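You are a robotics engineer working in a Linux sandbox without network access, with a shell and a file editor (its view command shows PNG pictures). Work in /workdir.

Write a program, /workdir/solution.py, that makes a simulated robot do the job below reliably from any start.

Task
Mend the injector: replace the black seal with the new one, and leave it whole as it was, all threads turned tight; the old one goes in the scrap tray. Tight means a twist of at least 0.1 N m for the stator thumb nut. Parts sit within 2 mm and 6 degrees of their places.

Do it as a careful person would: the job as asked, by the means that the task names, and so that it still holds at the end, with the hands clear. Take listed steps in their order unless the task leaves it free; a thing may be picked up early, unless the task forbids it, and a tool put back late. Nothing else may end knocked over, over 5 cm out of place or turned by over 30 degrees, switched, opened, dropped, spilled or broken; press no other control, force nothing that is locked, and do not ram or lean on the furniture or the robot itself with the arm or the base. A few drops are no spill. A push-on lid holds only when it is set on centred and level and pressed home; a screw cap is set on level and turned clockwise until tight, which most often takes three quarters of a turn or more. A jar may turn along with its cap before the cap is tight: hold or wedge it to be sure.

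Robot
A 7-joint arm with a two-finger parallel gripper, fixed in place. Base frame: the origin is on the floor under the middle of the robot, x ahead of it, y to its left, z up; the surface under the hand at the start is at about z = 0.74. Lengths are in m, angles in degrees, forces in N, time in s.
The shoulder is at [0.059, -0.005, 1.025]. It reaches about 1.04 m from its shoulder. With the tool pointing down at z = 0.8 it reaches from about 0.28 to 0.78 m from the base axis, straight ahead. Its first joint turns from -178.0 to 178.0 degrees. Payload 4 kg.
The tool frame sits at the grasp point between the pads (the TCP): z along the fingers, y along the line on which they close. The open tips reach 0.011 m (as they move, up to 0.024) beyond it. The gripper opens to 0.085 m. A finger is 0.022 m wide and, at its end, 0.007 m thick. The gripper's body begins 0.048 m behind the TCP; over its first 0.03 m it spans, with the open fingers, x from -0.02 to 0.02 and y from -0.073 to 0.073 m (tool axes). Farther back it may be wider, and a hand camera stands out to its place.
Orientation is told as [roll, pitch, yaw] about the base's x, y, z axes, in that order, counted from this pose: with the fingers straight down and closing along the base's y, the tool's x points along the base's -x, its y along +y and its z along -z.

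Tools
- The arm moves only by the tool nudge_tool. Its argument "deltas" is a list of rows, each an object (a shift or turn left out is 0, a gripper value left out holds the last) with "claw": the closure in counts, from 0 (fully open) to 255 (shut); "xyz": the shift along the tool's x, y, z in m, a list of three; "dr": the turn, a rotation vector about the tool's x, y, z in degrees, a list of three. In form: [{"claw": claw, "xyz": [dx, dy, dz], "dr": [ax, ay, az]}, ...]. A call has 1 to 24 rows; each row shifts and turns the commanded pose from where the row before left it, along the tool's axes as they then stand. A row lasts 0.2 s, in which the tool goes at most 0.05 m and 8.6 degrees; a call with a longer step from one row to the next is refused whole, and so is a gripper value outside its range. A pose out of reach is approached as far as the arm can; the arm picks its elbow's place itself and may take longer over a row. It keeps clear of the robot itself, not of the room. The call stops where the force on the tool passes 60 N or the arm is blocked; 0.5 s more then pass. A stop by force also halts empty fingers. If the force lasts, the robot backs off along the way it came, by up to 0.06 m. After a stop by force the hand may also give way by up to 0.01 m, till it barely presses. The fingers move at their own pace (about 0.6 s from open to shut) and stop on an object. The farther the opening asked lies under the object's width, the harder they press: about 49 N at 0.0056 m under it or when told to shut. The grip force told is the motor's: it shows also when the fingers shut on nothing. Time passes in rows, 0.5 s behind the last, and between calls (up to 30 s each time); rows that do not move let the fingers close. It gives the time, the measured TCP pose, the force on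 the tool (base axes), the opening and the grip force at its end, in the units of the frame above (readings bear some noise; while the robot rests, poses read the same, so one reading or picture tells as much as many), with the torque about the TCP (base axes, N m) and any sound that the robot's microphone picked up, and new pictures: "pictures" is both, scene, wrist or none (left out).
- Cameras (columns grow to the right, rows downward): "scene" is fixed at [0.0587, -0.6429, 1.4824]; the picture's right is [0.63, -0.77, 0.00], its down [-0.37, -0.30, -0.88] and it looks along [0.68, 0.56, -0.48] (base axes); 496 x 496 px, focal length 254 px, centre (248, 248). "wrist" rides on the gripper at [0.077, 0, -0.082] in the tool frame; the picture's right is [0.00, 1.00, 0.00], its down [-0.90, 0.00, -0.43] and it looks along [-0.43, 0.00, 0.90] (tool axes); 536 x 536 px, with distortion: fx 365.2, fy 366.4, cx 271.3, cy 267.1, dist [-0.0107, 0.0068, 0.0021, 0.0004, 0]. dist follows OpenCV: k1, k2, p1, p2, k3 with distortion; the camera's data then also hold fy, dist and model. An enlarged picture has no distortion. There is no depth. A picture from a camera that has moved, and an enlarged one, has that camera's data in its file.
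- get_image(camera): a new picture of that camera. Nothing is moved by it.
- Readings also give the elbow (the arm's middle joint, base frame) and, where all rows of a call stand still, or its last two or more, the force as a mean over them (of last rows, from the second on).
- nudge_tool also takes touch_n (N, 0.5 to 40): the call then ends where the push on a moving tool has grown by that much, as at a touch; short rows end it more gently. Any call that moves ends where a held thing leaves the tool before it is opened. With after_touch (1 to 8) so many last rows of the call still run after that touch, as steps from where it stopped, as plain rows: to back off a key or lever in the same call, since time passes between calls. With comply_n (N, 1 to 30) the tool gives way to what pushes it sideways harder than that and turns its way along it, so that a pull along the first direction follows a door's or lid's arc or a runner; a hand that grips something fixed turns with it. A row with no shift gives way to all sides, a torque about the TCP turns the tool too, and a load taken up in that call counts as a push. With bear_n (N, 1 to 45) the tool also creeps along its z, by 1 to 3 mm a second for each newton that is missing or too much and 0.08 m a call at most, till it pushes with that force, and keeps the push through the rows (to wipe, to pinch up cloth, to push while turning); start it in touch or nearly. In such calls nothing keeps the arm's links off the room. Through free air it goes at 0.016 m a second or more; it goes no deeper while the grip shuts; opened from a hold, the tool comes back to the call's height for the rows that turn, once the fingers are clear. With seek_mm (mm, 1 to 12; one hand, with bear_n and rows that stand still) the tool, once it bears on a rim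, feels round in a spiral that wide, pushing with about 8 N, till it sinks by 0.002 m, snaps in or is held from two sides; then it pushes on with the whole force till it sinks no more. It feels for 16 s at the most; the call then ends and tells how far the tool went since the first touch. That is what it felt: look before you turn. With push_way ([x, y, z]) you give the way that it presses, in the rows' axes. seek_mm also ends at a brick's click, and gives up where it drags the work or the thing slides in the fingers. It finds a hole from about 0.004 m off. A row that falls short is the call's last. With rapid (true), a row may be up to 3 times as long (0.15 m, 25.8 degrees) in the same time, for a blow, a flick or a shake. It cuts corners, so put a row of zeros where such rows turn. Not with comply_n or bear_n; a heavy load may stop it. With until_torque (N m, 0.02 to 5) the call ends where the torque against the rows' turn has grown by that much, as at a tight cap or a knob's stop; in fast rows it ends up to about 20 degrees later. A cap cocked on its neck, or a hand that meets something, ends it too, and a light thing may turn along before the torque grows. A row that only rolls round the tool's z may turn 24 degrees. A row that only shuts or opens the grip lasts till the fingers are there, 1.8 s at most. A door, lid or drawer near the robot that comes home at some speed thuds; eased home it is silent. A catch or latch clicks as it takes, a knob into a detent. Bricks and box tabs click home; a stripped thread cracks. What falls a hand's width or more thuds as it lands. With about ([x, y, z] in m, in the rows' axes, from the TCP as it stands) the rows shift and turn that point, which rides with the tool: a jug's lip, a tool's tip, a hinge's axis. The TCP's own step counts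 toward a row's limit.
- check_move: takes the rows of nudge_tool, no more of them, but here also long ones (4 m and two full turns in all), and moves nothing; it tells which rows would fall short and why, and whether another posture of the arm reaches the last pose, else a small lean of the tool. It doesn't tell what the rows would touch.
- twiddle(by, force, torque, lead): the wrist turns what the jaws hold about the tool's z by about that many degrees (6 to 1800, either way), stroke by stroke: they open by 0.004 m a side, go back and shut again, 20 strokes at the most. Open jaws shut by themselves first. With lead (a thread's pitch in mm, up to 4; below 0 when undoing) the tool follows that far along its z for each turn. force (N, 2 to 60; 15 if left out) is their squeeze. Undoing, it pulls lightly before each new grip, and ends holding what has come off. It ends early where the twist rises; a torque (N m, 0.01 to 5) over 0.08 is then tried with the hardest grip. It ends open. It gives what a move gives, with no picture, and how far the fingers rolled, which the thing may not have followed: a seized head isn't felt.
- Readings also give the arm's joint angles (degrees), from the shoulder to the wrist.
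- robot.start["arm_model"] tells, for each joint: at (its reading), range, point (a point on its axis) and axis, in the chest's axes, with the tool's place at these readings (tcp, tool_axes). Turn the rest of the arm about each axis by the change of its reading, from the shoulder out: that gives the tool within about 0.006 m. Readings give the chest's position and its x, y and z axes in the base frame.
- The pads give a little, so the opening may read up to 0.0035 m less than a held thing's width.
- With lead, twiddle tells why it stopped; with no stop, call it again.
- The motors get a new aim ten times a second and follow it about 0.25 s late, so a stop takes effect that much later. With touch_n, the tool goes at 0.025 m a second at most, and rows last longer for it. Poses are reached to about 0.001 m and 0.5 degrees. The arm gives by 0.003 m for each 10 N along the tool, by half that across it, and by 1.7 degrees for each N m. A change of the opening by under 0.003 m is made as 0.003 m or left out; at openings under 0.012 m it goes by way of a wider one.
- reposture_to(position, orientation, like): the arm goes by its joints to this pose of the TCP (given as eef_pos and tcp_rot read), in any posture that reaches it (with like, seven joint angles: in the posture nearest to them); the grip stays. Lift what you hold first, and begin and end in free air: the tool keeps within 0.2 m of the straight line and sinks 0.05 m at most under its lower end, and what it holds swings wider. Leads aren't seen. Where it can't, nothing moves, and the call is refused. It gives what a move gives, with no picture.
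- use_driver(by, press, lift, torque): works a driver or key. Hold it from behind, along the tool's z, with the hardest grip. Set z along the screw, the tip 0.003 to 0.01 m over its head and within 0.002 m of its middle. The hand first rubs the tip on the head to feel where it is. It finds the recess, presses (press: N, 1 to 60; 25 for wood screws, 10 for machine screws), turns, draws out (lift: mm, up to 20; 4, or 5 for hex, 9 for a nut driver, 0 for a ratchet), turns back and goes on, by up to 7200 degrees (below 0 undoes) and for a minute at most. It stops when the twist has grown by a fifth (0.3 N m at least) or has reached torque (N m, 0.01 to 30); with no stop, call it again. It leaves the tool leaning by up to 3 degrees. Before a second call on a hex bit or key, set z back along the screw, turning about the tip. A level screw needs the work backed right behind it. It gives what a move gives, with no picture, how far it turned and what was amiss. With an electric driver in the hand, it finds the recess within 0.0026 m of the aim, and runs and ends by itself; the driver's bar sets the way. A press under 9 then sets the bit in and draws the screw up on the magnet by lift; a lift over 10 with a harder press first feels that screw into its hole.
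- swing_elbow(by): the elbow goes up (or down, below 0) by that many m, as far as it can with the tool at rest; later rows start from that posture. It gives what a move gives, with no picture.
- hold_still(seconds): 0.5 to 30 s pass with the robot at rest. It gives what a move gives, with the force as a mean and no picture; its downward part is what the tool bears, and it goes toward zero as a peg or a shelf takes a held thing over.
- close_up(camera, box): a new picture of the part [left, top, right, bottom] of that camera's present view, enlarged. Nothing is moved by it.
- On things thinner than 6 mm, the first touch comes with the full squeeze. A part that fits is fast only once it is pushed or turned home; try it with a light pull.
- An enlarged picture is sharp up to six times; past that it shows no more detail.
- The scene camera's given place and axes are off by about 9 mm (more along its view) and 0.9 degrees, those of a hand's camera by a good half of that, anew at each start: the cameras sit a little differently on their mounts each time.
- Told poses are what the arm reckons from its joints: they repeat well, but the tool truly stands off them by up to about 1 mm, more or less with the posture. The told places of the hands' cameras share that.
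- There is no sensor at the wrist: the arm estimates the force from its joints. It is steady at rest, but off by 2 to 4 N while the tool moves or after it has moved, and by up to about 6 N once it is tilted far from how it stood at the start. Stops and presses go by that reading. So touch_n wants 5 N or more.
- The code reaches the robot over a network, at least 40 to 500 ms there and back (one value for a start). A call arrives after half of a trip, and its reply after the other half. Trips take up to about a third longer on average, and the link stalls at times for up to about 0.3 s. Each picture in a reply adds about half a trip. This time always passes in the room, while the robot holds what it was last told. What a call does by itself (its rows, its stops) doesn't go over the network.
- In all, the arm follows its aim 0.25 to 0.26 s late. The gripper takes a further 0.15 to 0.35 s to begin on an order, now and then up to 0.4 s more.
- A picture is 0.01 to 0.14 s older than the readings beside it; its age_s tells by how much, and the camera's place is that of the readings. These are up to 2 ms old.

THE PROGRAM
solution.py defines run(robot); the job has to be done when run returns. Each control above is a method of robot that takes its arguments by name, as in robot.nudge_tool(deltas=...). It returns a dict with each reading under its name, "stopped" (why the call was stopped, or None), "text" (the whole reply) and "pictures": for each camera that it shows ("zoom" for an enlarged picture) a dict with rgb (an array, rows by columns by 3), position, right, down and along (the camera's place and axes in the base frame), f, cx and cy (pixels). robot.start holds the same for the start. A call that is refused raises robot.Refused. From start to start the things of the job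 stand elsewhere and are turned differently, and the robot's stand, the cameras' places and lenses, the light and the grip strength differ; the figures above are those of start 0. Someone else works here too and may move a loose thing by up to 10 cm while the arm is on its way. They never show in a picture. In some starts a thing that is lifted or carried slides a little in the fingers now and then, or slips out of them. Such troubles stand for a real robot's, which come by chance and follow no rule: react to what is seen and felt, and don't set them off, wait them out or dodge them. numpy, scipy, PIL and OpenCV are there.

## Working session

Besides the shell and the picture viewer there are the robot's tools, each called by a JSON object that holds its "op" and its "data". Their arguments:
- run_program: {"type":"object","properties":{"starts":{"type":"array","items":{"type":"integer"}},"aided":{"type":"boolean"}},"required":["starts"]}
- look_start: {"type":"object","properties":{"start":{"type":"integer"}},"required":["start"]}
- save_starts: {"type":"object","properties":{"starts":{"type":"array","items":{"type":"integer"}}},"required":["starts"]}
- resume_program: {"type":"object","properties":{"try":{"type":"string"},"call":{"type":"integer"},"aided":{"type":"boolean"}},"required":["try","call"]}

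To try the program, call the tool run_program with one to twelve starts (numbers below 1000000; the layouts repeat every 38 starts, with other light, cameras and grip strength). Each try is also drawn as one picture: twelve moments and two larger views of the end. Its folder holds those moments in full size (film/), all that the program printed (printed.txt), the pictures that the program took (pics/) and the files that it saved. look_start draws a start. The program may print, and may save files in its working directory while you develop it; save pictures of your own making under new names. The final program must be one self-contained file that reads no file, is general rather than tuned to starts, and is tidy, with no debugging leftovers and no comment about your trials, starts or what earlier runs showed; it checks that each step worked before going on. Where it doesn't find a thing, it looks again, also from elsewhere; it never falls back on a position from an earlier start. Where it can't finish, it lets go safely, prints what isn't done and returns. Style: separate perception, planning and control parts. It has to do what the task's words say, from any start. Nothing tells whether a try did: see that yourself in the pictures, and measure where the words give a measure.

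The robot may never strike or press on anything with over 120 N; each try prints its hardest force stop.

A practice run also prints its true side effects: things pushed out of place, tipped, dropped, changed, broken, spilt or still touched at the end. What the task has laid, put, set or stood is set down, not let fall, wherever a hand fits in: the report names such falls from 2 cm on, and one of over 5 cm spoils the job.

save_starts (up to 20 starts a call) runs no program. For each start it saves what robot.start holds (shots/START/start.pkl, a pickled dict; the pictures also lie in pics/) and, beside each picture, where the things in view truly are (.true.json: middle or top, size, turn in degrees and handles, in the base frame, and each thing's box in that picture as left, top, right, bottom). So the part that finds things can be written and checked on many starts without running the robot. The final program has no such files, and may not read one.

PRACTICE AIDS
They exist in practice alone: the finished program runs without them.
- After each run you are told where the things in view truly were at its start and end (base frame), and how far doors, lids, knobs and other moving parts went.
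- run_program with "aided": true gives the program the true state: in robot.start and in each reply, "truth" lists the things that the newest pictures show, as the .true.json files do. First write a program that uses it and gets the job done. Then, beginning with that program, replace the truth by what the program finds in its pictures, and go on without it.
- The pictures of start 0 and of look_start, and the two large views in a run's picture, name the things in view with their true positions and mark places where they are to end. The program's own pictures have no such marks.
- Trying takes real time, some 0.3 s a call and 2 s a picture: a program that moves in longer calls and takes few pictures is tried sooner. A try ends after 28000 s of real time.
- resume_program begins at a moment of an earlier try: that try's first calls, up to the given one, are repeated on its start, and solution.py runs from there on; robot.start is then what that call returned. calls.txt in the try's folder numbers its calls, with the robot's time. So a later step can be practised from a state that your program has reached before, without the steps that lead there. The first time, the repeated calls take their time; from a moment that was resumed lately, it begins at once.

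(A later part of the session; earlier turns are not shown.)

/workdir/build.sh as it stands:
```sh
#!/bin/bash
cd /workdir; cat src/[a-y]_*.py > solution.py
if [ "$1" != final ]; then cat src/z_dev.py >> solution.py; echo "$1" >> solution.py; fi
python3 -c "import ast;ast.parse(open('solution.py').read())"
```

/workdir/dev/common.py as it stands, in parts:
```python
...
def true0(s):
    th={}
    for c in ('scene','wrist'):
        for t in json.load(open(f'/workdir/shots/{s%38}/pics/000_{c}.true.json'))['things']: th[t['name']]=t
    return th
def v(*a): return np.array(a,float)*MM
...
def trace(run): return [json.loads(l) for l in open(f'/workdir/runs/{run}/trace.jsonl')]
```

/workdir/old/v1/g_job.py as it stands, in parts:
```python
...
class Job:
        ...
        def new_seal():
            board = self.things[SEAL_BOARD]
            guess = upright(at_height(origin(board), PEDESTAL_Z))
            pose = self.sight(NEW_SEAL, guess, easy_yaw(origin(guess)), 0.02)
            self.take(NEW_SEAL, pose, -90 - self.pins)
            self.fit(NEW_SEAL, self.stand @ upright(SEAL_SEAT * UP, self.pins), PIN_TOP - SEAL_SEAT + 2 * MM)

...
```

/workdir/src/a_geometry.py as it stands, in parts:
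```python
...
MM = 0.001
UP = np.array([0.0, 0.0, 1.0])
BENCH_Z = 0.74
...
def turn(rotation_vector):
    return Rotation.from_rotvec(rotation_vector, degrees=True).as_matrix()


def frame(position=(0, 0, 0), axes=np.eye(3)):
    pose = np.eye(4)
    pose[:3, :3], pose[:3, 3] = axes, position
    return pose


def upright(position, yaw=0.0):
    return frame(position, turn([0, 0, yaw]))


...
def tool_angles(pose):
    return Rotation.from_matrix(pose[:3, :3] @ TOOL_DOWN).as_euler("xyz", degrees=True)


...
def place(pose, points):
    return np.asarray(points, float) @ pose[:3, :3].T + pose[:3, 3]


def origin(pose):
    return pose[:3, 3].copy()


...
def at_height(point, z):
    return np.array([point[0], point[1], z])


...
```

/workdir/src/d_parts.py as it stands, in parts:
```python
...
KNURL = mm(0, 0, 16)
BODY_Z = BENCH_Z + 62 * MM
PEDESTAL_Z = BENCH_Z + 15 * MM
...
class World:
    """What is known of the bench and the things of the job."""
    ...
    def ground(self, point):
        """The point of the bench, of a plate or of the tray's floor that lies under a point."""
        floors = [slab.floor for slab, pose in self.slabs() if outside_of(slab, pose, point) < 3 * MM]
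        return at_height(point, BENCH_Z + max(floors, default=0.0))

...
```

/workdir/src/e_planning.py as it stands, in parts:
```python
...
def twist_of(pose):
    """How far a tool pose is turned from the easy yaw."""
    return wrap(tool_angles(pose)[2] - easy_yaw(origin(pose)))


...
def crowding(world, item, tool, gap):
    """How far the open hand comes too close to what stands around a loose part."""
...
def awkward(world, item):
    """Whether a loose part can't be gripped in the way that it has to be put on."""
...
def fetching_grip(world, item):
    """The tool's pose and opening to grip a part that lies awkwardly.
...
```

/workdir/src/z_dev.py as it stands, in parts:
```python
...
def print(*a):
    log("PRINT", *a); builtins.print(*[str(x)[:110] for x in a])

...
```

```bash
cd /workdir; cat src/i_*.py src/z_*.py; cat dev/lg.sh; cat dev/common.py; cat dev/ed.py
```

```text
# ======================================================================================
# The job
# ======================================================================================

ATTEMPTS = 6


class Job:
    """The steps of the repair. Each can be begun again from wherever it broke off."""

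    def __init__(self, robot):
        self.robot, self.world, self.arm = robot, World(), Arm(robot)
        self.eyes = Eyes(robot, self.arm, self.world)
        self.hands = Hands(self.arm, self.eyes, self.world)

    def steps(self):
        world = self.world
        outer = world.nuts + [world.head, world.ring]
        return ([("find the valve, the tray and the new seal", self.eyes.survey)]
                + [("take off the " + item.part.name, partial(self.take_off, item)) for item in outer]
                + [("lay the black seal in the scrap tray", partial(self.scrap, world.old_seal))]
                + [("put on the " + item.part.name, partial(self.put_on, item))
                   for item in (world.new_seal, world.ring, world.head)]
                + [("screw on a thumb nut", partial(self.screw_on, nut)) for nut in world.nuts]
                + [("try the first thumb nut again", partial(self.screw_on, world.nuts[0]))])

    def take(self, item):
        """Gets a part into the fingers, from its seat or from where it lies."""
        for _ in range(6):
            if item.held is not None:
                return
            if not item.mounted:
                self.eyes.find(item)
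            if item.mounted:
                (self.hands.lift_off if item.part.keyed else self.hands.unscrew)(item)
            elif awkward(self.world, item):
                self.hands.fetch(item)
            else:
                self.hands.pick_up(item)
        if item.held is None:
            raise Trouble("the %s does not stand up" % item.part.name)

    def take_off(self, item):
        self.take(item)
        self.hands.park(item)

    def scrap(self, item):
        self.take(item)
        self.hands.lay_in_tray(item)
        if not self.eyes.lies_in_tray(item):
            raise Trouble("the black seal is not in the tray")

    def start_over(self, item, reason):
        """Sets the carried part down, so that the next attempt takes it afresh."""
        self.hands.recover()
        if item.held is not None:
            self.hands.park(item)
        raise Trouble("the %s %s" % (item.part.name, reason))

    def put_on(self, item):
        self.take(item)
        if not self.hands.insert(item):
            self.start_over(item, "did not go on")
        self.hands.press_home(item)
        if not self.eyes.sits(item):
            raise Trouble("the %s does not sit right" % item.part.name)
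        item.mounted = True

    def screw_on(self, nut):
        hands = self.hands
        if nut.mounted:
            hands.reach_for_nut(nut)
        else:
            self.take(nut)
            if not (hands.insert(nut) and hands.start_thread(nut)):
                self.start_over(nut, "did not catch its thread")
        if not hands.screw_home(nut):
            self.take(nut)
            self.start_over(nut, "jammed before it was home")
        nut.undone = 0.0

    def attempt(self, step):
        """Runs a step, backing out and beginning it again when it fails; tells whether it worked."""
        for count in range(ATTEMPTS):
            try:
                if count:
                    self.hands.recover()
                step()
                return True
            except (Trouble, self.robot.Refused) as trouble:
                print("Trouble:", trouble)
        return False

    def clear_hand(self):
        """Sets down whatever is carried, and draws the hand back from the work."""
        self.hands.recover()
        if self.world.carried is not None:
            self.hands.park(self.world.carried)
        yaw = easy_yaw(origin(self.arm.pose))
        self.arm.travel(tool_pose(at_height(SHOULDER - 0.45 * heading(yaw), 1.05), yaw), 1.0)

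    def run(self):
        left = self.steps()
        while left and self.attempt(left[0][1]):
            left.pop(0)
        self.attempt(self.clear_hand)
        print("Not done: " + "; ".join(name for name, _ in left) if left else "The injector is mended.")


def run(robot):
    Job(robot).run()


import builtins, inspect, json, pickle, time, traceback
np.set_printoptions(precision=2, suppress=True, linewidth=200)
TRUTH = []
LOG = open("log.txt", "w", buffering=1)
CALLS = open("trace.jsonl", "w", buffering=1)
NOTES = open("notes.pkl", "wb")
COUNT = {"calls": 0, "pics": 2, "t": 0, "t0": time.time()}
LIMIT, RESUME, LAST, EXTRA = 19, None, {}, None

def log(*a):
    a = [round(float(x), 2) if isinstance(x, (float, np.floating)) and abs(x) > 0.1 else round(float(x), 4) if isinstance(x, (float, np.floating)) else x for x in a]
    builtins.print("c%d p%d t%.0f r%.0f" % (COUNT["calls"], COUNT["pics"] - 1, COUNT["t"], time.time() - COUNT["t0"]), *a, file=LOG)

def print(*a):
    log("PRINT", *a); builtins.print(*[str(x)[:110] for x in a])

def _keep(name):
    inner = globals()[name]
    def call(*a, **k):
        LAST[name] = inner(*a, **k)
        return LAST[name]
    globals()[name] = call
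_keep("search_edges"); _keep("fit_edges"); _keep("calibrate_camera")
_locate = locate
def locate(view, edges, guess, spread, *a, **k):
    pose = _locate(view, edges, guess, spread, *a, **k)
    fit, score = LAST["fit_edges"], LAST["search_edges"][1]
    by = [f.function for f in inspect.stack()[1:6] if f.function not in ('call', 'locate_loose')]
    pickle.dump(dict(pic=COUNT["pics"] - 1, cam=view.pose, edges=[tuple(e) for e in edges], guess=np.reshape(guess,(-1,4,4))[0], spread=spread, score=score, pose=fit.pose, ok=pose is not None, support=fit.support, by=by, truth=list(TRUTH)), NOTES); NOTES.flush()
    d = inverse(np.reshape(guess,(-1,4,4))[0]) @ fit.pose
    log("     ", by[0], by[1], "ok" if pose is not None else "NONE", score, fit.support, "d", origin(d) / MM, "yaw %.1f tilt %.1f" % (yaw_of(d), tilt_of(d)))
    return pose

_lying = locate_lying_nut
def locate_lying_nut(view, point, spread):
    pose = _lying(view, point, spread)
    if pose is not None:
        log("      lying", place(pose, mm(0, 0, 11)) / MM, azimuth(pose[:3, 2]), [(np.array(t["centre"]) / MM, t["yaw"], t["tilt"]) for t in TRUTH if "centre" in t and apart(t["centre"], origin(pose)) < 0.03])
        if LAST.get("flip"): pose = pose @ frame(mm(0, 0, 32), turn([180, 0, 0]))
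    return pose

def drop(job, item, point, z, pitch, yaw=None):
    def go():
        job.take(item)
        job.arm.travel(within_reach(tool_pose(at_height(point(), z), easy_yaw(point()) + (yaw or 0), pitch)), safe_height(job.world))
        job.arm.grip(item.part.width + 0.015); job.hands.recover()
    return "drop", go

def _watch(cls, name):
    inner = getattr(cls, name)
    def call(self, *a, **k):
        what = [x.part.name for x in a if isinstance(x, Item)]
        try:
            out = inner(self, *a, **k)
        except Exception as e:
            log("  ", name, what, "RAISED", repr(e)[:150]); raise
        extra = []
        for x in a:
            if isinstance(x, Item):
                if x.held is not None: extra += ["held", origin(x.held) / MM, "lean %.1f" % lean_of(x.held)]
                if name == "insert" and x.held is not None: extra += ["miss", (origin(self.arm.pose) - origin(self.fitting_pose(x))) / MM]
                if name in ("screw_home", "unscrew"): extra += ["undone", x.undone]
                if name in ("find", "set_down") and x.pose is not None: extra += [origin(x.pose) / MM, 'tilt %.0f az %.0f' % (tilt_of(x.pose), azimuth(x.pose[:3, 2]))]
        if name in ("see_valve", "calibrate"): extra += [origin(self.world.stand) / MM, yaw_of(self.world.stand)]
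        if name == "calibrate": extra += [origin(self.camera.correction) / MM, LAST["calibrate_camera"][2] / MM]
        if name == "find_slab": out_ = origin(out); extra += [a[0].name, out_ / MM]
        log("  ", name, *what, "" if out is None or name == "find_slab" else out / MM if name == "height_change" else out, *extra)
        return out
    setattr(cls, name, call)
for _n in "find_slab calibrate see_valve sits find see_held ground_is lies_in_tray".split(): _watch(Eyes, _n)
for _n in "pick_up fetch lift_off set_down insert press_home draw_up unscrew start_thread screw_home recover".split(): _watch(Hands, _n)

class Proxy:
    def __init__(self, robot):
        self._r = robot; self.start = robot.start; self.Refused = robot.Refused
    def __getattr__(self, name):
        def call(**kw):
            rep = getattr(self._r, name)(**kw)
            COUNT["calls"] += 1; COUNT["pics"] += len(rep.get("pictures") or {}); COUNT["t"] = rep.get("t", COUNT["t"])
            if rep.get("pictures") and "truth" in rep: TRUTH[:] = rep["truth"]
            rows = kw.pop("deltas", None)
            rec = {k: v for k, v in rep.items() if k not in ("pictures", "text", "chest position", "chest axes", "elbow") and (k != "truth" or rep.get("pictures"))}
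            rec.update(n=COUNT["calls"], call=name, kw=kw, rows=rows and [len(rows), rows[0]], pic=COUNT["pics"] - 1 if rep.get("pictures") else None,
                       by=[f.function for f in inspect.stack()[1:9] if f.function != "call"], real=round(time.time() - COUNT["t0"], 1))
            CALLS.write(json.dumps(rec, default=lambda o: np.asarray(o).tolist()) + "\n")
            return rep
        return call

def run(robot):
    proxy, first = Proxy(robot), 0
    if RESUME:
        st = pickle.load(open("/workdir/runs/%s/state%d.pkl" % RESUME, "rb")); first = RESUME[1]
        proxy.start = st["start"]
    job = Job(proxy)
    w, cam = job.world, job.eyes.camera
    if RESUME:
        for item, d in zip(w.items, st["items"]): vars(item).update(d)
        w.stand, w.tray, w.board, w.bench.classes = st["world"]
        cam.correction, cam.offsets, job.arm.aim, job.arm.reading = st["rest"]
    steps = list(enumerate(job.steps()))
    def logged(k, name, step):
        def go():
            if ("seen", k) not in LAST:
                LAST["seen", k] = 1
                pickle.dump(dict(calls=COUNT["calls"], start={a: b for a, b in proxy.start.items()}, items=[{a: b for a, b in vars(i).items() if a != "part"} for i in w.items],
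                                 world=(w.stand, w.tray, w.board, w.bench.classes), rest=(cam.correction, cam.offsets, job.arm.aim, job.arm.reading)), open("state%d.pkl" % k, "wb"))
            log("=== step", k, name)
            step()
        return name, go
    if EXTRA: steps += [(20 + k, s) for k, s in enumerate(EXTRA(job))]
    job.steps = lambda: [logged(k, *s) for k, s in steps if first <= k < LIMIT or k >= 20]
    try:
        job.run()
    except Exception:
        log(traceback.format_exc()); builtins.print(traceback.format_exc()[-300:])
#!/bin/bash
# compact log: lg.sh run [from-step] [max lines]
awk -v s="${2:-0}" '/=== step/{on=($7>=s)} on' /workdir/runs/$1/log.txt | grep -v "see_at .* NONE\|ground_is True\|  see_held call ok\|locate_stand see_valve ok\|RAISED\|draw_up .* True\| recover" | sed -E 's/ r[0-9]+ +/ /; s/ +/ /g; s/\[ /[/g; s/ \]/]/g; s/thumb nut/nut/; s/array//g' | cut -c1-150 | head -${3:-200}
import sys,glob,json,pickle,os
src=''.join(open(f).read() for f in sorted(glob.glob('/workdir/src/[a-y]_*.py')))
exec(compile(src,'src','exec'))
np.set_printoptions(precision=3,suppress=True,linewidth=200)
def load(f):
    p=json.load(open(f[:-4]+'.json')); p={k:(np.array(v) if isinstance(v,list) else v) for k,v in p.items()}
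    p['rgb']=cv2.imread(f)[...,::-1]; return p
def draw(view,edges,pose,im=None,col=(255,0,0),k=1):
    im=cv2.resize(view.rgb.astype(np.uint8),None,fx=k,fy=k) if im is None else im
    pts,_,_=edge_points(view,edges,pose)
    for u in view.project(place(pose,pts)):
        cv2.circle(im,tuple(np.round(((u+0.5)*k-0.5)*16).astype(int).tolist()),14,col,-1,cv2.LINE_AA,4)
    return im
def mont(ims,cols,out='/workdir/dev/a.png',size=400,labels=None):
    ims=[cv2.resize(np.clip(i,0,255).astype(np.uint8),(size,size),interpolation=cv2.INTER_AREA) for i in ims]
    if labels:
        for i,l in zip(ims,labels): cv2.putText(i,str(l),(3,14),0,0.45,(255,255,0),1)
    while len(ims)%cols: ims.append(np.zeros_like(ims[0]))
    cv2.imwrite(out,np.vstack([np.hstack(ims[i:i+cols]) for i in range(0,len(ims),cols)])[...,::-1])
def true0(s):
    th={}
    for c in ('scene','wrist'):
        for t in json.load(open(f'/workdir/shots/{s%38}/pics/000_{c}.true.json'))['things']: th[t['name']]=t
    return th
def v(*a): return np.array(a,float)*MM
def radii(view,edges,pose,reach=0.6*MM):
    """per edge: least-squares offset of radius and centre (mm) in its own plane"""
    pts,out,own=edge_points(view,edges,pose); dark=np.array([e.dark for e in edges])[own]
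    found,n,w=trace_edges(view,pose,pts,out,dark,reach); res=[]
    for k,e in enumerate(edges):
        m=(own==k)&(w>0.5)
        if m.sum()<8: res.append([np.nan]*4); continue
        f=lambda x:((view.project(place(pose,pts[m]+out[m]*x[0]*MM+v(x[1],x[2],0)))-found[m])*n[m]).sum(1)
        r=least_squares(f,[0,0,0],loss='cauchy',f_scale=0.4); res.append([e.radius/MM+r.x[0],e.middle[0]/MM+r.x[1],e.middle[1]/MM+r.x[2],np.median(abs(r.fun))])
    return np.array(res)
def note(*a): pass
def notes(run):
    out=[]; f=open(f'/workdir/runs/{run}/notes.pkl','rb')
    while True:
        try: out.append(pickle.load(f))
        except EOFError: return out
def pics(run): return sorted(glob.glob(f'/workdir/runs/{run}/pics/*.png'),key=lambda f:(int(os.path.basename(f).split('_')[0]),f))
def view_of(run,n):
    vw=View(load(pics(run)[n['pic']])); vw.pose=n['cam']; return vw
def trace(run): return [json.loads(l) for l in open(f'/workdir/runs/{run}/trace.jsonl')]
def edit(p,*pairs):
    p='/workdir/src/'+[f for f in __import__('os').listdir('/workdir/src') if f.startswith(p)][0]
    s=open(p).read()
    for a,b in pairs:
        if isinstance(a,tuple):
            i=s.index(a[0]); j=s.index(a[1],i) if a[1] else len(s); s=s[:i]+b+s[j:]
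        else:
            assert s.count(a)==1,(p,a,s.count(a)); s=s.replace(a,b)
    open(p,'w').write(s)
```

```bash
cd /workdir; cat > dev/t18.py <<'EOF'
exec(open('dev/common.py').read())
import time
th=true0(0)
for k,t in th.items(): print(k, {a:b for a,b in t.items() if a not in('box','name')})
EOF
python3 dev/t18.py | cut -c1-260; ls shots | wc -l
```

```text
valve stand {'centre': [0.618, -0.107, 0.791], 'size': [0.13, 0.1, 0.103], 'yaw': -52.0, 'tilt': 0, 'foot_top_z': [0.74, 0.843]}
stator ring {'centre': [0.618, -0.107, 0.811], 'size': [0.055, 0.055, 0.018], 'yaw': -52.0, 'tilt': 0, 'foot_top_z': [0.802, 0.82]}
stator head {'centre': [0.618, -0.107, 0.827], 'size': [0.055, 0.055, 0.02], 'yaw': -52.0, 'tilt': 0, 'foot_top_z': [0.817, 0.838]}
stator thumb nut {'centre': [0.631, -0.124, 0.846], 'size': [0.017, 0.017, 0.022], 'yaw': -52.0, 'tilt': 0, 'foot_top_z': [0.835, 0.857]}
scrap {'top': [0.534, 0.093, 0.744], 'size': [0.104, 0.084], 'yaw': -164.0}
38
```

```bash
cd /workdir; cat > dev/t18.py <<'EOF'
exec(open('dev/common.py').read())
import time
for run in ('014_start12','014_start20','014_start3','014_start31','013_start47'):
    tr=trace(run)
    seen={}
    for r in tr:
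        for t in r.get('truth') or []:
            seen.setdefault(t['name'],t)
    print(run, list(seen))
    w=World()
    st=seen['valve stand']; w.stand=upright(at_height(st['centre'],BODY_Z),st['yaw'])
    sc=seen['scrap']; w.tray=upright(at_height(sc['top'],BENCH_Z),sc['yaw'])
    ns=[t for k,t in seen.items() if 'seal' in k and t['centre'][2]<0.77 and t['size'][0]<0.04][0]
    w.board=upright(at_height(ns['centre'],BENCH_Z),ns['yaw'])
    w.new_seal.pose=upright(at_height(ns['centre'],PEDESTAL_Z),ns['yaw'])
    t=time.time(); print(' new seal awkward', awkward(w,w.new_seal), time.time()-t)
    nut=w.nuts[0]; nut.mounted=False
    for name,p in (('tray',origin(w.tray)),('traywall',place(w.tray,v(38,0,0))),('plate edge',place(w.stand,v(77,0,0))),('plate',place(w.stand,v(48,0,0)))):
        g=w.ground(p)
        for kind in ('up','lying'):
            nut.pose=upright(g) if kind=='up' else frame(g+8.5*MM*UP,turn([0,0,40])@turn([0,90,0]))@frame(-KNURL)
            t=time.time(); a=awkward(w,nut); tool,gap=fetching_grip(w,nut)
            print('  ',name,kind,a,'twist %.0f'%twist_of(tool),tool_angles(tool)[:2].round(0),'gap %.1f'%(gap/MM),'crowd %.1f'%(crowding(w,nut,tool,gap)/MM),'%.2fs'%(time.time()-t))
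EOF
python3 dev/t18.py | cut -c1-200
```

```text
014_start12 ['valve stand', 'new seal', 'stator ring', 'stator head', 'stator thumb nut', 'scrap', 'scrap tray', 'seal board', 'valve leaflet']
 new seal awkward False 0.0013649463653564453
   tray up False twist 0 [0. 0.] gap 26.4 crowd 0.0 0.50s
   tray lying True twist 165 [0. 0.] gap 29.0 crowd 0.0 0.48s
   traywall up True twist 75 [0. 0.] gap 26.7 crowd 0.0 0.43s
   traywall lying True twist -105 [0. 0.] gap 34.7 crowd 0.0 0.43s
   plate edge up True twist -74 [0. 0.] gap 26.8 crowd 0.0 0.26s
   plate edge lying True twist -64 [0. 0.] gap 31.8 crowd 0.0 0.25s
   plate up True twist -59 [0. 0.] gap 26.4 crowd 0.0 0.25s
   plate lying True twist 113 [0. 0.] gap 31.8 crowd 0.0 0.25s
014_start20 ['valve stand', 'new seal', 'stator ring', 'stator head', 'stator thumb nut', 'scrap', 'scrap tray', 'seal board', 'valve leaflet']
 new seal awkward False 0.0008149147033691406
   tray up False twist 0 [0. 0.] gap 26.7 crowd 0.0 0.30s
   tray lying True twist 165 [0. 0.] gap 26.8 crowd 0.0 0.26s
   traywall up True twist -75 [0. 0.] gap 26.3 crowd 0.2 0.25s
   traywall lying True twist 102 [0. 0.] gap 35.9 crowd 0.0 0.32s
   plate edge up True twist -74 [0. 0.] gap 26.3 crowd 0.0 0.65s
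   plate edge lying True twist -78 [0. 0.] gap 31.8 crowd 0.3 0.64s
   plate up True twist -45 [0. 0.] gap 26.3 crowd 0.0 0.60s
   plate lying True twist 100 [0. 0.] gap 31.8 crowd 0.0 0.58s
014_start3 ['valve stand', 'new seal', 'stator ring', 'stator head', 'stator thumb nut', 'scrap', 'scrap tray', 'seal board', 'valve leaflet']
 new seal awkward False 0.0009641647338867188
   tray up False twist 0 [0. 0.] gap 26.7 crowd 0.0 0.26s
   tray lying True twist 165 [0. 0.] gap 26.8 crowd 0.0 0.25s
   traywall up True twist -90 [0. 0.] gap 26.6 crowd 0.0 0.25s
   traywall lying True twist -102 [0. 0.] gap 31.8 crowd 0.0 0.25s
   plate edge up True twist -119 [0. 0.] gap 26.8 crowd 0.0 0.24s
   plate edge lying True twist -125 [0. 0.] gap 35.3 crowd 0.0 0.24s
   plate up True twist 46 [0. 0.] gap 26.5 crowd 0.0 0.25s
   plate lying True twist -143 [0. 0.] gap 32.9 crowd 0.0 0.24s
014_start31 ['valve stand', 'new seal', 'stator ring', 'stator head', 'stator thumb nut', 'scrap', 'scrap tray', 'seal board', 'tube board']
 new seal awkward False 0.0008416175842285156
   tray up False twist 0 [0. 0.] gap 26.4 crowd 0.0 0.25s
   tray lying True twist 165 [0. 0.] gap 28.2 crowd 0.0 0.25s
   traywall up True twist 60 [0. 0.] gap 26.3 crowd 0.0 0.25s
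   traywall lying True twist -110 [0. 0.] gap 34.7 crowd 0.0 0.25s
   plate edge up True twist -44 [0. 0.] gap 26.6 crowd 0.0 0.25s
   plate edge lying True twist -42 [0. 0.] gap 35.9 crowd 0.0 0.24s
   plate up True twist -30 [0. 0.] gap 26.7 crowd 0.0 0.25s
   plate lying True twist -74 [0. 0.] gap 31.8 crowd 0.0 0.25s
013_start47 ['valve stand', 'new seal', 'stator ring', 'stator head', 'stator thumb nut', 'scrap', 'scrap tray', 'seal board', 'valve leaflet', 'black seal']
 new seal awkward False 0.0008764266967773438
   tray up False twist 0 [0. 0.] gap 26.3 crowd 0.0 0.38s
   tray lying True twist 165 [0. 0.] gap 28.8 crowd 0.0 0.37s
   traywall up True twist 0 [0. 0.] gap 26.3 crowd 0.0 0.26s
   traywall lying True twist -3 [0. 0.] gap 26.8 crowd 0.0 0.26s
   plate edge up True twist -89 [0. 0.] gap 26.3 crowd 0.0 0.25s
   plate edge lying True twist -95 [0. 0.] gap 35.9 crowd 0.0 0.25s
   plate up True twist 61 [0. 0.] gap 26.4 crowd 0.0 0.26s
   plate lying True twist -128 [0. 0.] gap 32.9 crowd 0.0 0.26s
```

```bash
cd /workdir; ./build.sh ""; mkdir -p old/src15; cp src/* old/src15/
```

```text
(no output)
```

{"op": "run_program", "data": {"starts": [38,59,61,67,68,71,72,74], "aided": true}}

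```text
start 38: the program ran to its end; ended at 859 s after 400 calls; force stops 0; side effects: none; picture: runs/015_start38/film.png
truly, at the start (base frame, m): valve stand middle [0.618, -0.107, 0.791], turned -52.0 degrees; new seal middle [0.553, 0.235, 0.759], turned -76.0 degrees; stator ring middle [0.618, -0.107, 0.811], turned -52.0 degrees; stator head middle [0.618, -0.107, 0.827], turned -52.0 degrees; stator thumb nut middle [0.605, -0.091, 0.846], turned -52.0 degrees; stator thumb nut middle [0.631, -0.124, 0.846], turned -52.0 degrees; scrap top [0.534, 0.093, 0.744], turned -164.0 degrees; seal board middle [0.553, 0.235, 0.747], turned -76.0 degrees; scrap tray middle [0.534, 0.093, 0.754], turned -164.0 degrees
truly, at the end (base frame, m): valve stand middle [0.618, -0.107, 0.791], turned -52.0 degrees; stator ring middle [0.618, -0.107, 0.811], turned -52.0 degrees; stator head middle [0.618, -0.108, 0.827], turned -52.0 degrees; stator thumb nut middle [0.605, -0.091, 0.846], turned 143.0 degrees; stator thumb nut middle [0.631, -0.124, 0.846], turned 160.0 degrees; black seal middle [0.537, 0.09, 0.748], turned 12.0 degrees; scrap top [0.535, 0.092, 0.744], turned -164.0 degrees; scrap tray middle [0.535, 0.092, 0.754], turned -164.0 degrees; seal board middle [0.553, 0.235, 0.747], turned -76.0 degrees
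The injector is mended.

start 59: the program ran to its end; ended at 963 s after 425 calls; force stops 0; side effects: none; picture: runs/015_start59/film.png
truly, at the start (base frame, m): valve stand middle [0.688, 0.264, 0.791], turned -86.0 degrees; new seal middle [0.396, 0.568, 0.759], turned -76.0 degrees; stator ring middle [0.688, 0.264, 0.811], turned -86.0 degrees; stator head middle [0.688, 0.264, 0.827], turned -86.0 degrees; stator thumb nut middle [0.686, 0.285, 0.846], turned -86.0 degrees; scrap top [0.492, 0.427, 0.744], turned 81.0 degrees
truly, at the end (base frame, m): valve stand middle [0.687, 0.264, 0.791], turned -87.0 degrees; stator ring middle [0.688, 0.265, 0.811], turned -88.0 degrees; stator head middle [0.687, 0.265, 0.827], turned -86.0 degrees; stator thumb nut middle [0.686, 0.285, 0.846], turned 108.0 degrees; stator thumb nut middle [0.689, 0.243, 0.846], turned 115.0 degrees; black seal middle [0.492, 0.426, 0.748], turned -135.0 degrees; scrap top [0.493, 0.427, 0.744], turned 81.0 degrees; scrap tray middle [0.493, 0.427, 0.754], turned 81.0 degrees
Trouble: the stator ring did not go on
The injector is mended.

start 61: the program ran to its end; ended at 852 s after 381 calls; force stops 0; side effects: none; picture: runs/015_start61/film.png
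truly, at the start (base frame, m): valve stand middle [0.615, 0.185, 0.791], turned -5.0 degrees; new seal middle [0.326, 0.461, 0.759], turned -65.0 degrees; stator ring middle [0.615, 0.185, 0.811], turned -5.0 degrees; stator head middle [0.615, 0.185, 0.827], turned -5.0 degrees; stator thumb nut middle [0.594, 0.187, 0.846], turned -5.0 degrees; stator thumb nut middle [0.636, 0.183, 0.846], turned -5.0 degrees; scrap top [0.442, 0.336, 0.744], turned -65.0 degrees; scrap tray middle [0.442, 0.336, 0.754], turned -65.0 degrees; seal board middle [0.326, 0.461, 0.747], turned -65.0 degrees
truly, at the end (base frame, m): valve stand middle [0.615, 0.185, 0.791], turned -5.0 degrees; stator ring middle [0.614, 0.185, 0.811], turned -5.0 degrees; stator head middle [0.615, 0.185, 0.827], turned -6.0 degrees; stator thumb nut middle [0.594, 0.187, 0.846], turned -174.0 degrees; stator thumb nut middle [0.636, 0.183, 0.846], turned -144.0 degrees; black seal middle [0.445, 0.342, 0.748], turned 42.0 degrees; scrap top [0.443, 0.338, 0.744], turned -65.0 degrees; scrap tray middle [0.443, 0.338, 0.754], turned -65.0 degrees
The injector is mended.

start 67: the program ran to its end; ended at 844 s after 365 calls; force stops 0; side effects: none; picture: runs/015_start67/film.png
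truly, at the start (base frame, m): valve stand middle [0.554, 0.353, 0.791], turned -73.0 degrees; new seal middle [0.288, 0.515, 0.759], turned -28.0 degrees; stator ring middle [0.554, 0.353, 0.811], turned -73.0 degrees; stator head middle [0.554, 0.353, 0.827], turned -73.0 degrees; stator thumb nut middle [0.56, 0.333, 0.846], turned -73.0 degrees; scrap top [0.429, 0.459, 0.744], turned -156.0 degrees; scrap tray middle [0.429, 0.459, 0.754], turned -156.0 degrees
truly, at the end (base frame, m): valve stand middle [0.554, 0.353, 0.791], turned -73.0 degrees; stator ring middle [0.553, 0.354, 0.811], turned -72.0 degrees; stator head middle [0.554, 0.354, 0.827], turned -72.0 degrees; stator thumb nut middle [0.548, 0.374, 0.846], turned 151.0 degrees; stator thumb nut middle [0.56, 0.333, 0.846], turned 156.0 degrees; black seal middle [0.431, 0.466, 0.748], turned -129.0 degrees; scrap top [0.429, 0.459, 0.744], turned -156.0 degrees; scrap tray middle [0.429, 0.459, 0.754], turned -156.0 degrees; seal board middle [0.288, 0.515, 0.747], turned -28.0 degrees
The injector is mended.

start 68: the program ran to its end; ended at 1060 s after 477 calls; force stops 0; side effects: none; picture: runs/015_start68/film.png
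truly, at the start (base frame, m): valve stand middle [0.547, 0.409, 0.791], turned -74.0 degrees; new seal middle [0.397, 0.669, 0.759], turned -34.0 degrees; stator ring middle [0.547, 0.409, 0.811], turned -74.0 degrees; stator head middle [0.547, 0.409, 0.827], turned -74.0 degrees; stator thumb nut middle [0.541, 0.429, 0.846], turned -74.0 degrees; stator thumb nut middle [0.552, 0.388, 0.846], turned -74.0 degrees; scrap top [0.497, 0.577, 0.744], turned -46.0 degrees
truly, at the end (base frame, m): valve stand middle [0.546, 0.408, 0.791], turned -74.0 degrees; stator ring middle [0.546, 0.409, 0.811], turned -74.0 degrees; stator head middle [0.546, 0.409, 0.827], turned -75.0 degrees; stator thumb nut middle [0.541, 0.429, 0.846], turned 120.0 degrees; stator thumb nut middle [0.552, 0.388, 0.846], turned -11.0 degrees; black seal middle [0.495, 0.573, 0.748], turned -127.0 degrees; scrap top [0.498, 0.578, 0.744], turned -46.0 degrees; scrap tray middle [0.498, 0.578, 0.754], turned -46.0 degrees
Trouble: the thumb nut is not where it was
The injector is mended.

start 71: the program ran to its end; ended at 846 s after 397 calls; force stops 0; side effects: none; picture: runs/015_start71/film.png
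truly, at the start (base frame, m): valve stand middle [0.24, 0.459, 0.791], turned 60.0 degrees; new seal middle [-0.132, 0.559, 0.759], turned 17.0 degrees; stator ring middle [0.24, 0.459, 0.811], turned 60.0 degrees; stator head middle [0.24, 0.459, 0.827], turned 60.0 degrees; stator thumb nut middle [0.229, 0.441, 0.846], turned 60.0 degrees; stator thumb nut middle [0.251, 0.477, 0.846], turned 60.0 degrees; scrap top [0.027, 0.524, 0.744], turned 36.0 degrees; seal board middle [-0.132, 0.559, 0.747], turned 17.0 degrees; scrap tray middle [0.027, 0.524, 0.754], turned 36.0 degrees
truly, at the end (base frame, m): valve stand middle [0.241, 0.459, 0.791], turned 59.0 degrees; stator ring middle [0.241, 0.459, 0.811], turned 59.0 degrees; stator head middle [0.242, 0.459, 0.827], turned 60.0 degrees; stator thumb nut middle [0.231, 0.44, 0.846], turned -86.0 degrees; stator thumb nut middle [0.252, 0.477, 0.846], turned -91.0 degrees; black seal middle [0.026, 0.528, 0.748], turned 95.0 degrees; scrap top [0.027, 0.525, 0.744], turned 36.0 degrees; scrap tray middle [0.027, 0.525, 0.754], turned 36.0 degrees
The injector is mended.

start 72: the program ran to its end; ended at 915 s after 392 calls; force stops 0; side effects: none; picture: runs/015_start72/film.png
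truly, at the start (base frame, m): valve stand middle [0.629, 0.341, 0.791], turned -73.0 degrees; new seal middle [0.329, 0.517, 0.759], turned -36.0 degrees; stator ring middle [0.629, 0.341, 0.811], turned -73.0 degrees; stator head middle [0.629, 0.341, 0.827], turned -73.0 degrees; stator thumb nut middle [0.623, 0.361, 0.846], turned -73.0 degrees; scrap top [0.454, 0.45, 0.744], turned -56.0 degrees
truly, at the end (base frame, m): valve stand middle [0.629, 0.341, 0.791], turned -73.0 degrees; stator ring middle [0.629, 0.341, 0.811], turned -72.0 degrees; stator head middle [0.629, 0.341, 0.827], turned -74.0 degrees; stator thumb nut middle [0.623, 0.361, 0.846], turned 137.0 degrees; stator thumb nut middle [0.635, 0.321, 0.846], turned 141.0 degrees; black seal middle [0.459, 0.454, 0.748], turned -131.0 degrees; scrap top [0.454, 0.45, 0.744], turned -56.0 degrees; scrap tray middle [0.454, 0.45, 0.754], turned -56.0 degrees; seal board middle [0.329, 0.517, 0.747], turned -36.0 degrees
The injector is mended.

start 74: the program ran to its end; ended at 488 s after 404 calls; force stops 0; side effects: wj stator nut0 on the floor; picture: runs/015_start74/film.png
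truly, at the start (base frame, m): valve stand middle [0.71, 0.267, 0.791], turned -2.0 degrees; new seal middle [0.416, 0.423, 0.759], turned -47.0 degrees; stator ring middle [0.71, 0.267, 0.811], turned -2.0 degrees; stator head middle [0.71, 0.267, 0.827], turned -2.0 degrees; stator thumb nut middle [0.689, 0.268, 0.846], turned -2.0 degrees; stator thumb nut middle [0.731, 0.266, 0.846], turned -2.0 degrees; scrap top [0.538, 0.334, 0.744], turned 115.0 degrees; seal board middle [0.416, 0.423, 0.747], turned -47.0 degrees; scrap tray middle [0.538, 0.334, 0.754], turned 115.0 degrees
truly, at the end (base frame, m): valve stand middle [0.71, 0.267, 0.791], turned -2.0 degrees; new seal middle [0.416, 0.423, 0.759], turned -47.0 degrees; stator ring middle [0.71, 0.267, 0.811], turned -2.0 degrees; stator head middle [0.71, 0.267, 0.827], turned -2.0 degrees; stator thumb nut middle [0.258, -0.058, 0.011], turned 3.0 degrees; scrap top [0.538, 0.334, 0.744], turned 115.0 degrees
Trouble: a part slipped from the fingers
Trouble: the thumb nut is not to be seen
Trouble: the thumb nut is not to be seen
Trouble: the thumb nut is not to be seen
Trouble: the thumb nut is not to be seen
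Trouble: the thumb nut is not to be seen
Not done: take off the thumb nut; take off the thumb nut; take off the stator head; take off the stator ring;
```

```bash
cd /workdir; dev/lg.sh 015_start74 1 40; echo; grep -n "=== step\|PRINT\|screw_home\|insert" runs/015_start59/log.txt | cut -c1-170; echo; grep -n "=== step 9" -A45 runs/015_start68/log.txt | cut -c1-170
```

```text
c13 p7 t25 === step 1 take off the nut
c15 p8 t28 see_valve [709.8 266.31 802.6] -2.51
c45 p9 t142 see_held draw_up ok 0.64 [1. 0.39 0.92] d [-0.69 -0.96 0.72] yaw 0.0 tilt 0.5
c45 p9 t142 see_held nut True held [0.26 -0.18 24.28] lean 0.6
c45 p9 t142 unscrew nut held [0.26 -0.18 24.28] lean 0.6 undone 2320.0
c46 p9 t146 PRINT Trouble: a part slipped from the fingers
c49 p9 t149 === step 1 take off the nut
c51 p10 t151 see_loose see_closely NONE 0.0144 [0. 0. 0.] d [27.73 4.32 0.] yaw -0.0 tilt 0.0
c51 p10 t151 see_loose see_closely NONE 0.0164 [0.01 0.01 0.01] d [-17.12 -18.82 0.] yaw -0.0 tilt 0.0
c118 p72 t207 PRINT Trouble: the nut is not to be seen
c120 p72 t214 === step 1 take off the nut
c122 p73 t216 see_loose see_closely NONE 0.0157 [0. 0.01 0.01] d [28.68 -19.25 0.] yaw -0.0 tilt 0.0
c122 p73 t216 see_loose see_closely NONE 0.0159 [0. 0.01 0.] d [-5.14 -28.4 0.] yaw -0.0 tilt 0.0
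c187 p133 t271 PRINT Trouble: the nut is not to be seen
c189 p133 t279 === step 1 take off the nut
c191 p134 t281 see_loose see_closely NONE 0.0143 [0.02 0. 0.] d [21.95 15.86 0.] yaw -0.0 tilt 0.0
c191 p134 t281 see_loose see_closely NONE 0.0188 [0.01 0. 0.] d [5.8 -33.35 0.] yaw -0.0 tilt 0.0
c259 p197 t334 PRINT Trouble: the nut is not to be seen
c261 p197 t342 === step 1 take off the nut
c263 p198 t344 see_loose see_closely NONE 0.01 [0.01 0. 0.] d [34.5 -4.65 0.] yaw -0.0 tilt 0.0
c263 p198 t344 see_loose see_closely NONE 0.0137 [0. 0. 0.] d [-7.08 -16.83 0.] yaw -0.0 tilt 0.0
c328 p258 t398 PRINT Trouble: the nut is not to be seen
c330 p258 t407 === step 1 take off the nut
c332 p259 t409 see_loose see_closely NONE 0.0177 [0.01 0.01 0.] d [16.45 -23.32 0.] yaw -0.0 tilt 0.0
c332 p259 t409 see_loose see_closely NONE 0.0163 [0.01 0.01 0.] d [-4.79 -27.71 0.] yaw -0.0 tilt 0.0
c401 p323 t477 PRINT Trouble: the nut is not to be seen
c404 p323 t488 PRINT Not done: take off the nut; take off the thumb nut; take off the stator head; take off the stator ring; lay the black seal in the

1:c0 p1 t0 r0 === step 0 find the valve, the tray and the new seal
9:c13 p7 t31 r55 === step 1 take off the thumb nut
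20:c50 p11 t167 r370 === step 2 take off the thumb nut
31:c88 p15 t301 r650 === step 3 take off the stator head
42:c111 p19 t336 r725 === step 4 take off the stator ring
53:c135 p23 t372 r801 === step 5 lay the black seal in the scrap tray
65:c162 p28 t411 r861 === step 6 put on the new seal
75:c182 p33 t444 r907       see_held insert ok 0.68 [1.   0.76 0.76 0.74] d [-0.02  0.15  0.03] yaw -0.0 tilt 0.2
77:c190 p33 t452 r921    insert new seal True held [ 0.02 -0.   20.74] lean 1.7 miss [-0.36 -0.09  1.23]
81:c196 p34 t459 r931 === step 7 put on the stator ring
91:c216 p39 t488 r981       see_held insert NONE 0.4 [0.59 0.32 0.38 0.33 0.2 ] d [-0.    4.36  0.15] yaw -4.9 tilt 2.7
93:c216 p39 t488 r981    insert stator ring False held [-0.1   0.11 23.3 ] lean 0.2 miss [-2.42  0.3  45.36]
99:c229 p41 t509 r1017 PRINT Trouble: the stator ring did not go on
101:c231 p41 t516 r1024 === step 7 put on the stator ring
111:c254 p46 t547 r1076       see_held insert ok 0.81 [0.99 0.87 0.46 0.89 0.97] d [ 0.22  0.06 -0.02] yaw 0.0 tilt 0.1
113:c257 p46 t553 r1089    insert stator ring True held [-0.22  0.15 23.03] lean 0.3 miss [-0.01 -0.08 -0.57]
117:c263 p47 t560 r1107 === step 8 put on the stator head
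127:c282 p52 t589 r1165       see_held insert ok 0.74 [0.64 0.5  0.25 0.25 0.73 0.86 0.71 0.47 0.96] d [-0.07 -0.54 -0.22] yaw -0.9 tilt 0.8
129:c290 p52 t598 r1181    insert stator head True held [-0.47  0.25 22.65] lean 0.2 miss [ 0.08  0.21 -0.19]
133:c296 p53 t605 r1195 === step 9 screw on a thumb nut
145:c316 p58 t636 r1238       see_held insert ok 0.63 [1.   0.46 0.95] d [-0.31 -0.16 -1.08] yaw -0.0 tilt 0.7
147:c324 p58 t644 r1251    insert thumb nut True held [ 1.3   0.02 24.65] lean 0.5 miss [-0.76  0.   -0.8 ]
149:c352 p58 t767 r1522    screw_home thumb nut True undone 116.82
150:c352 p58 t767 r1522 === step 10 screw on a thumb nut
162:c383 p63 t809 r1566       see_held insert ok 0.63 [1.   0.35 0.78] d [ 0.55  0.13 -0.77] yaw 0.0 tilt 0.5
164:c386 p63 t813 r1574    insert thumb nut True held [ 1.01  0.23 24.73] lean 0.2 miss [-0.31  0.44 -1.27]
166:c408 p63 t929 r1814    screw_home thumb nut True undone 119.04
167:c408 p63 t929 r1814 === step 11 try the first thumb nut again
170:c421 p64 t955 r1850    screw_home thumb nut True undone -2.0
172:c425 p64 t963 r1857 PRINT The injector is mended.

113:c293 p46 t582 r1113 === step 9 screw on a thumb nut
114-c295 p47 t585 r1119       see_loose see_closely NONE 0.34 [1.   0.06 0.05] d [ 1.24 -0.35  0.  ] yaw -0.0 tilt 0.0
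115-c295 p47 t585 r1119       see_loose see_closely ok 0.74 [1.   0.62 0.19] d [ 1.07 -0.37  0.  ] yaw -0.0 tilt 0.0
116-c295 p47 t585 r1119    find thumb nut  [382.9  429.34 740.  ] tilt 0 az 0
117-c298 p48 t590 r1127       see_loose pick_up NONE 0.3 [1.   0.04 0.04] d [0.49 0.27 0.  ] yaw -0.0 tilt 0.0
118-c298 p48 t590 r1127       see_loose pick_up ok 0.74 [1.   0.4  0.83] d [0.09 0.19 0.  ] yaw -0.0 tilt 0.0
119-c305 p49 t601 r1147       see_held draw_up ok 0.44 [0.97 0.35 1.  ] d [-0.96 -0.25  1.44] yaw 0.0 tilt 0.5
120-c305 p49 t601 r1147    see_held thumb nut True held [ 1.21  0.2  24.46] lean 0.5
121-c305 p49 t601 r1147    draw_up thumb nut True held [ 1.21  0.2  24.46] lean 0.5
122-c305 p49 t601 r1147    pick_up thumb nut  held [ 1.21  0.2  24.46] lean 0.5
123-c307 p50 t606 r1159       locate_stand see_valve ok 0.76 [1.   1.   1.   1.   0.78 1.   0.22 0.08] d [-0.27  0.47  0.  ] yaw -1.2 tilt 0.0
124-c307 p50 t606 r1159    see_valve  [546.15 408.89 802.36] -73.86
125-c310 p51 t610 r1168       see_held insert ok 0.62 [1.   0.46 0.96] d [ 0.11  0.16 -0.31] yaw -0.0 tilt 0.3
126-c310 p51 t610 r1168    see_held thumb nut True held [ 1.07  0.34 24.77] lean 0.3
127-c318 p51 t619 r1182    insert thumb nut True held [ 1.07  0.34 24.77] lean 0.3 miss [-0.62  0.09 -0.83]
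128-c323 p51 t633 r1215    start_thread thumb nut True
129-c340 p51 t738 r1466    screw_home thumb nut True undone 118.64
130-c340 p51 t738 r1466 === step 10 screw on a thumb nut
131-c343 p52 t742 r1471       see_loose see_closely NONE 0.36 [1.   0.05 0.08] d [ 0.93 -0.16  0.  ] yaw 0.0 tilt 0.0
132-c343 p52 t742 r1471       see_loose see_closely ok 0.75 [1.   0.52 0.09] d [ 0.76 -0.18  0.  ] yaw 0.0 tilt 0.0
133-c343 p52 t742 r1471    find thumb nut  [307.12 460.99 740.  ] tilt 0 az 0
134-c346 p53 t748 r1476       see_loose pick_up NONE 0.0028 [0. 0. 0.] d [3.75 1.   0.  ] yaw 0.0 tilt 0.0
135-c346 p53 t748 r1476       see_loose pick_up NONE 0.0033 [0. 0. 0.] d [ 4.25 -0.    0.  ] yaw 0.0 tilt 0.0
136-c346 p53 t748 r1476    pick_up ['thumb nut'] RAISED Trouble('the thumb nut is not where it was')
137-c346 p53 t748 r1476 PRINT Trouble: the thumb nut is not where it was
138-c348 p53 t754 r1481    recover 
139-c348 p53 t754 r1481 === step 10 screw on a thumb nut
140-c350 p54 t755 r1483       see_loose see_closely NONE 0.005 [0. 0. 0.] d [27.71 21.58  0.  ] yaw 0.0 tilt 0.0
141-c350 p54 t755 r1483       see_loose see_closely NONE 0.0065 [0. 0. 0.] d [ 8.75 -3.5   0.  ] yaw 0.0 tilt 0.0
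142-c354 p56 t760 r1490       see_at find NONE 0.28 [0.15 0.42 0.17] d [13.75 -8.41  0.  ] yaw 0.0 tilt 0.0
143-c354 p56 t760 r1490       see_at find NONE 0.26 [0.42 0.21 0.01] d [14.67 -2.05  0.  ] yaw 0.0 tilt 0.0
144-c354 p56 t760 r1490       lying [374.96 524.43 748.5 ] -35.0 [(array([379., 527., 748.]), 56.0, 90)]
145-c356 p57 t766 r1495       see_loose see_closely NONE 0.23 [0.24 0.21 0.13] d [-6.92  4.84  0.  ] yaw -0.0 tilt 0.0
146-c356 p57 t766 r1495       see_loose see_closely NONE 0.25 [0.68 0.23 0.  ] d [8.95 4.88 0.  ] yaw -0.0 tilt 0.0
147-c356 p57 t766 r1495       lying [378.36 527.3  748.5 ] -35.0 [(array([379., 527., 748.]), 56.0, 90)]
148-c356 p57 t766 r1495    find thumb nut  [369.35 533.61 748.5 ] tilt 90 az -35
149-c368 p57 t790 r1516    see_held thumb nut False held [16.18 -0.15 18.13] lean 89.9
150-c368 p57 t790 r1516    draw_up thumb nut True held [16.18 -0.15 18.13] lean 89.9
151-c370 p58 t793 r1523    ground_is True
152-c372 p58 t799 r1530    see_held thumb nut False held [16.18 -0.15 18.13] lean 89.9
153-c377 p58 t807 r1540    set_down thumb nut  [372.04 415.62 740.  ] tilt 0 az 0
154-c377 p58 t807 r1540    fetch thumb nut 
155-c380 p59 t810 r1543       see_loose see_closely NONE 0.34 [0.25 0.09 0.35] d [-0.36 -8.95  0.  ] yaw -0.0 tilt 0.0
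156-c380 p59 t810 r1544       see_loose see_closely NONE 0.29 [0.34 0.17 0.  ] d [-2.39 -9.85  0.  ] yaw -0.0 tilt 0.0
157-c380 p59 t810 r1544       lying [371.6  416.11 748.5 ] -125.0 [(array([373., 415., 748.]), -36.0, 90)]
158-c382 p60 t813 r1547       see_loose see_closely NONE 0.29 [0.19 0.26 0.45] d [-5.5   1.05  0.  ] yaw 0.0 tilt 0.0
```

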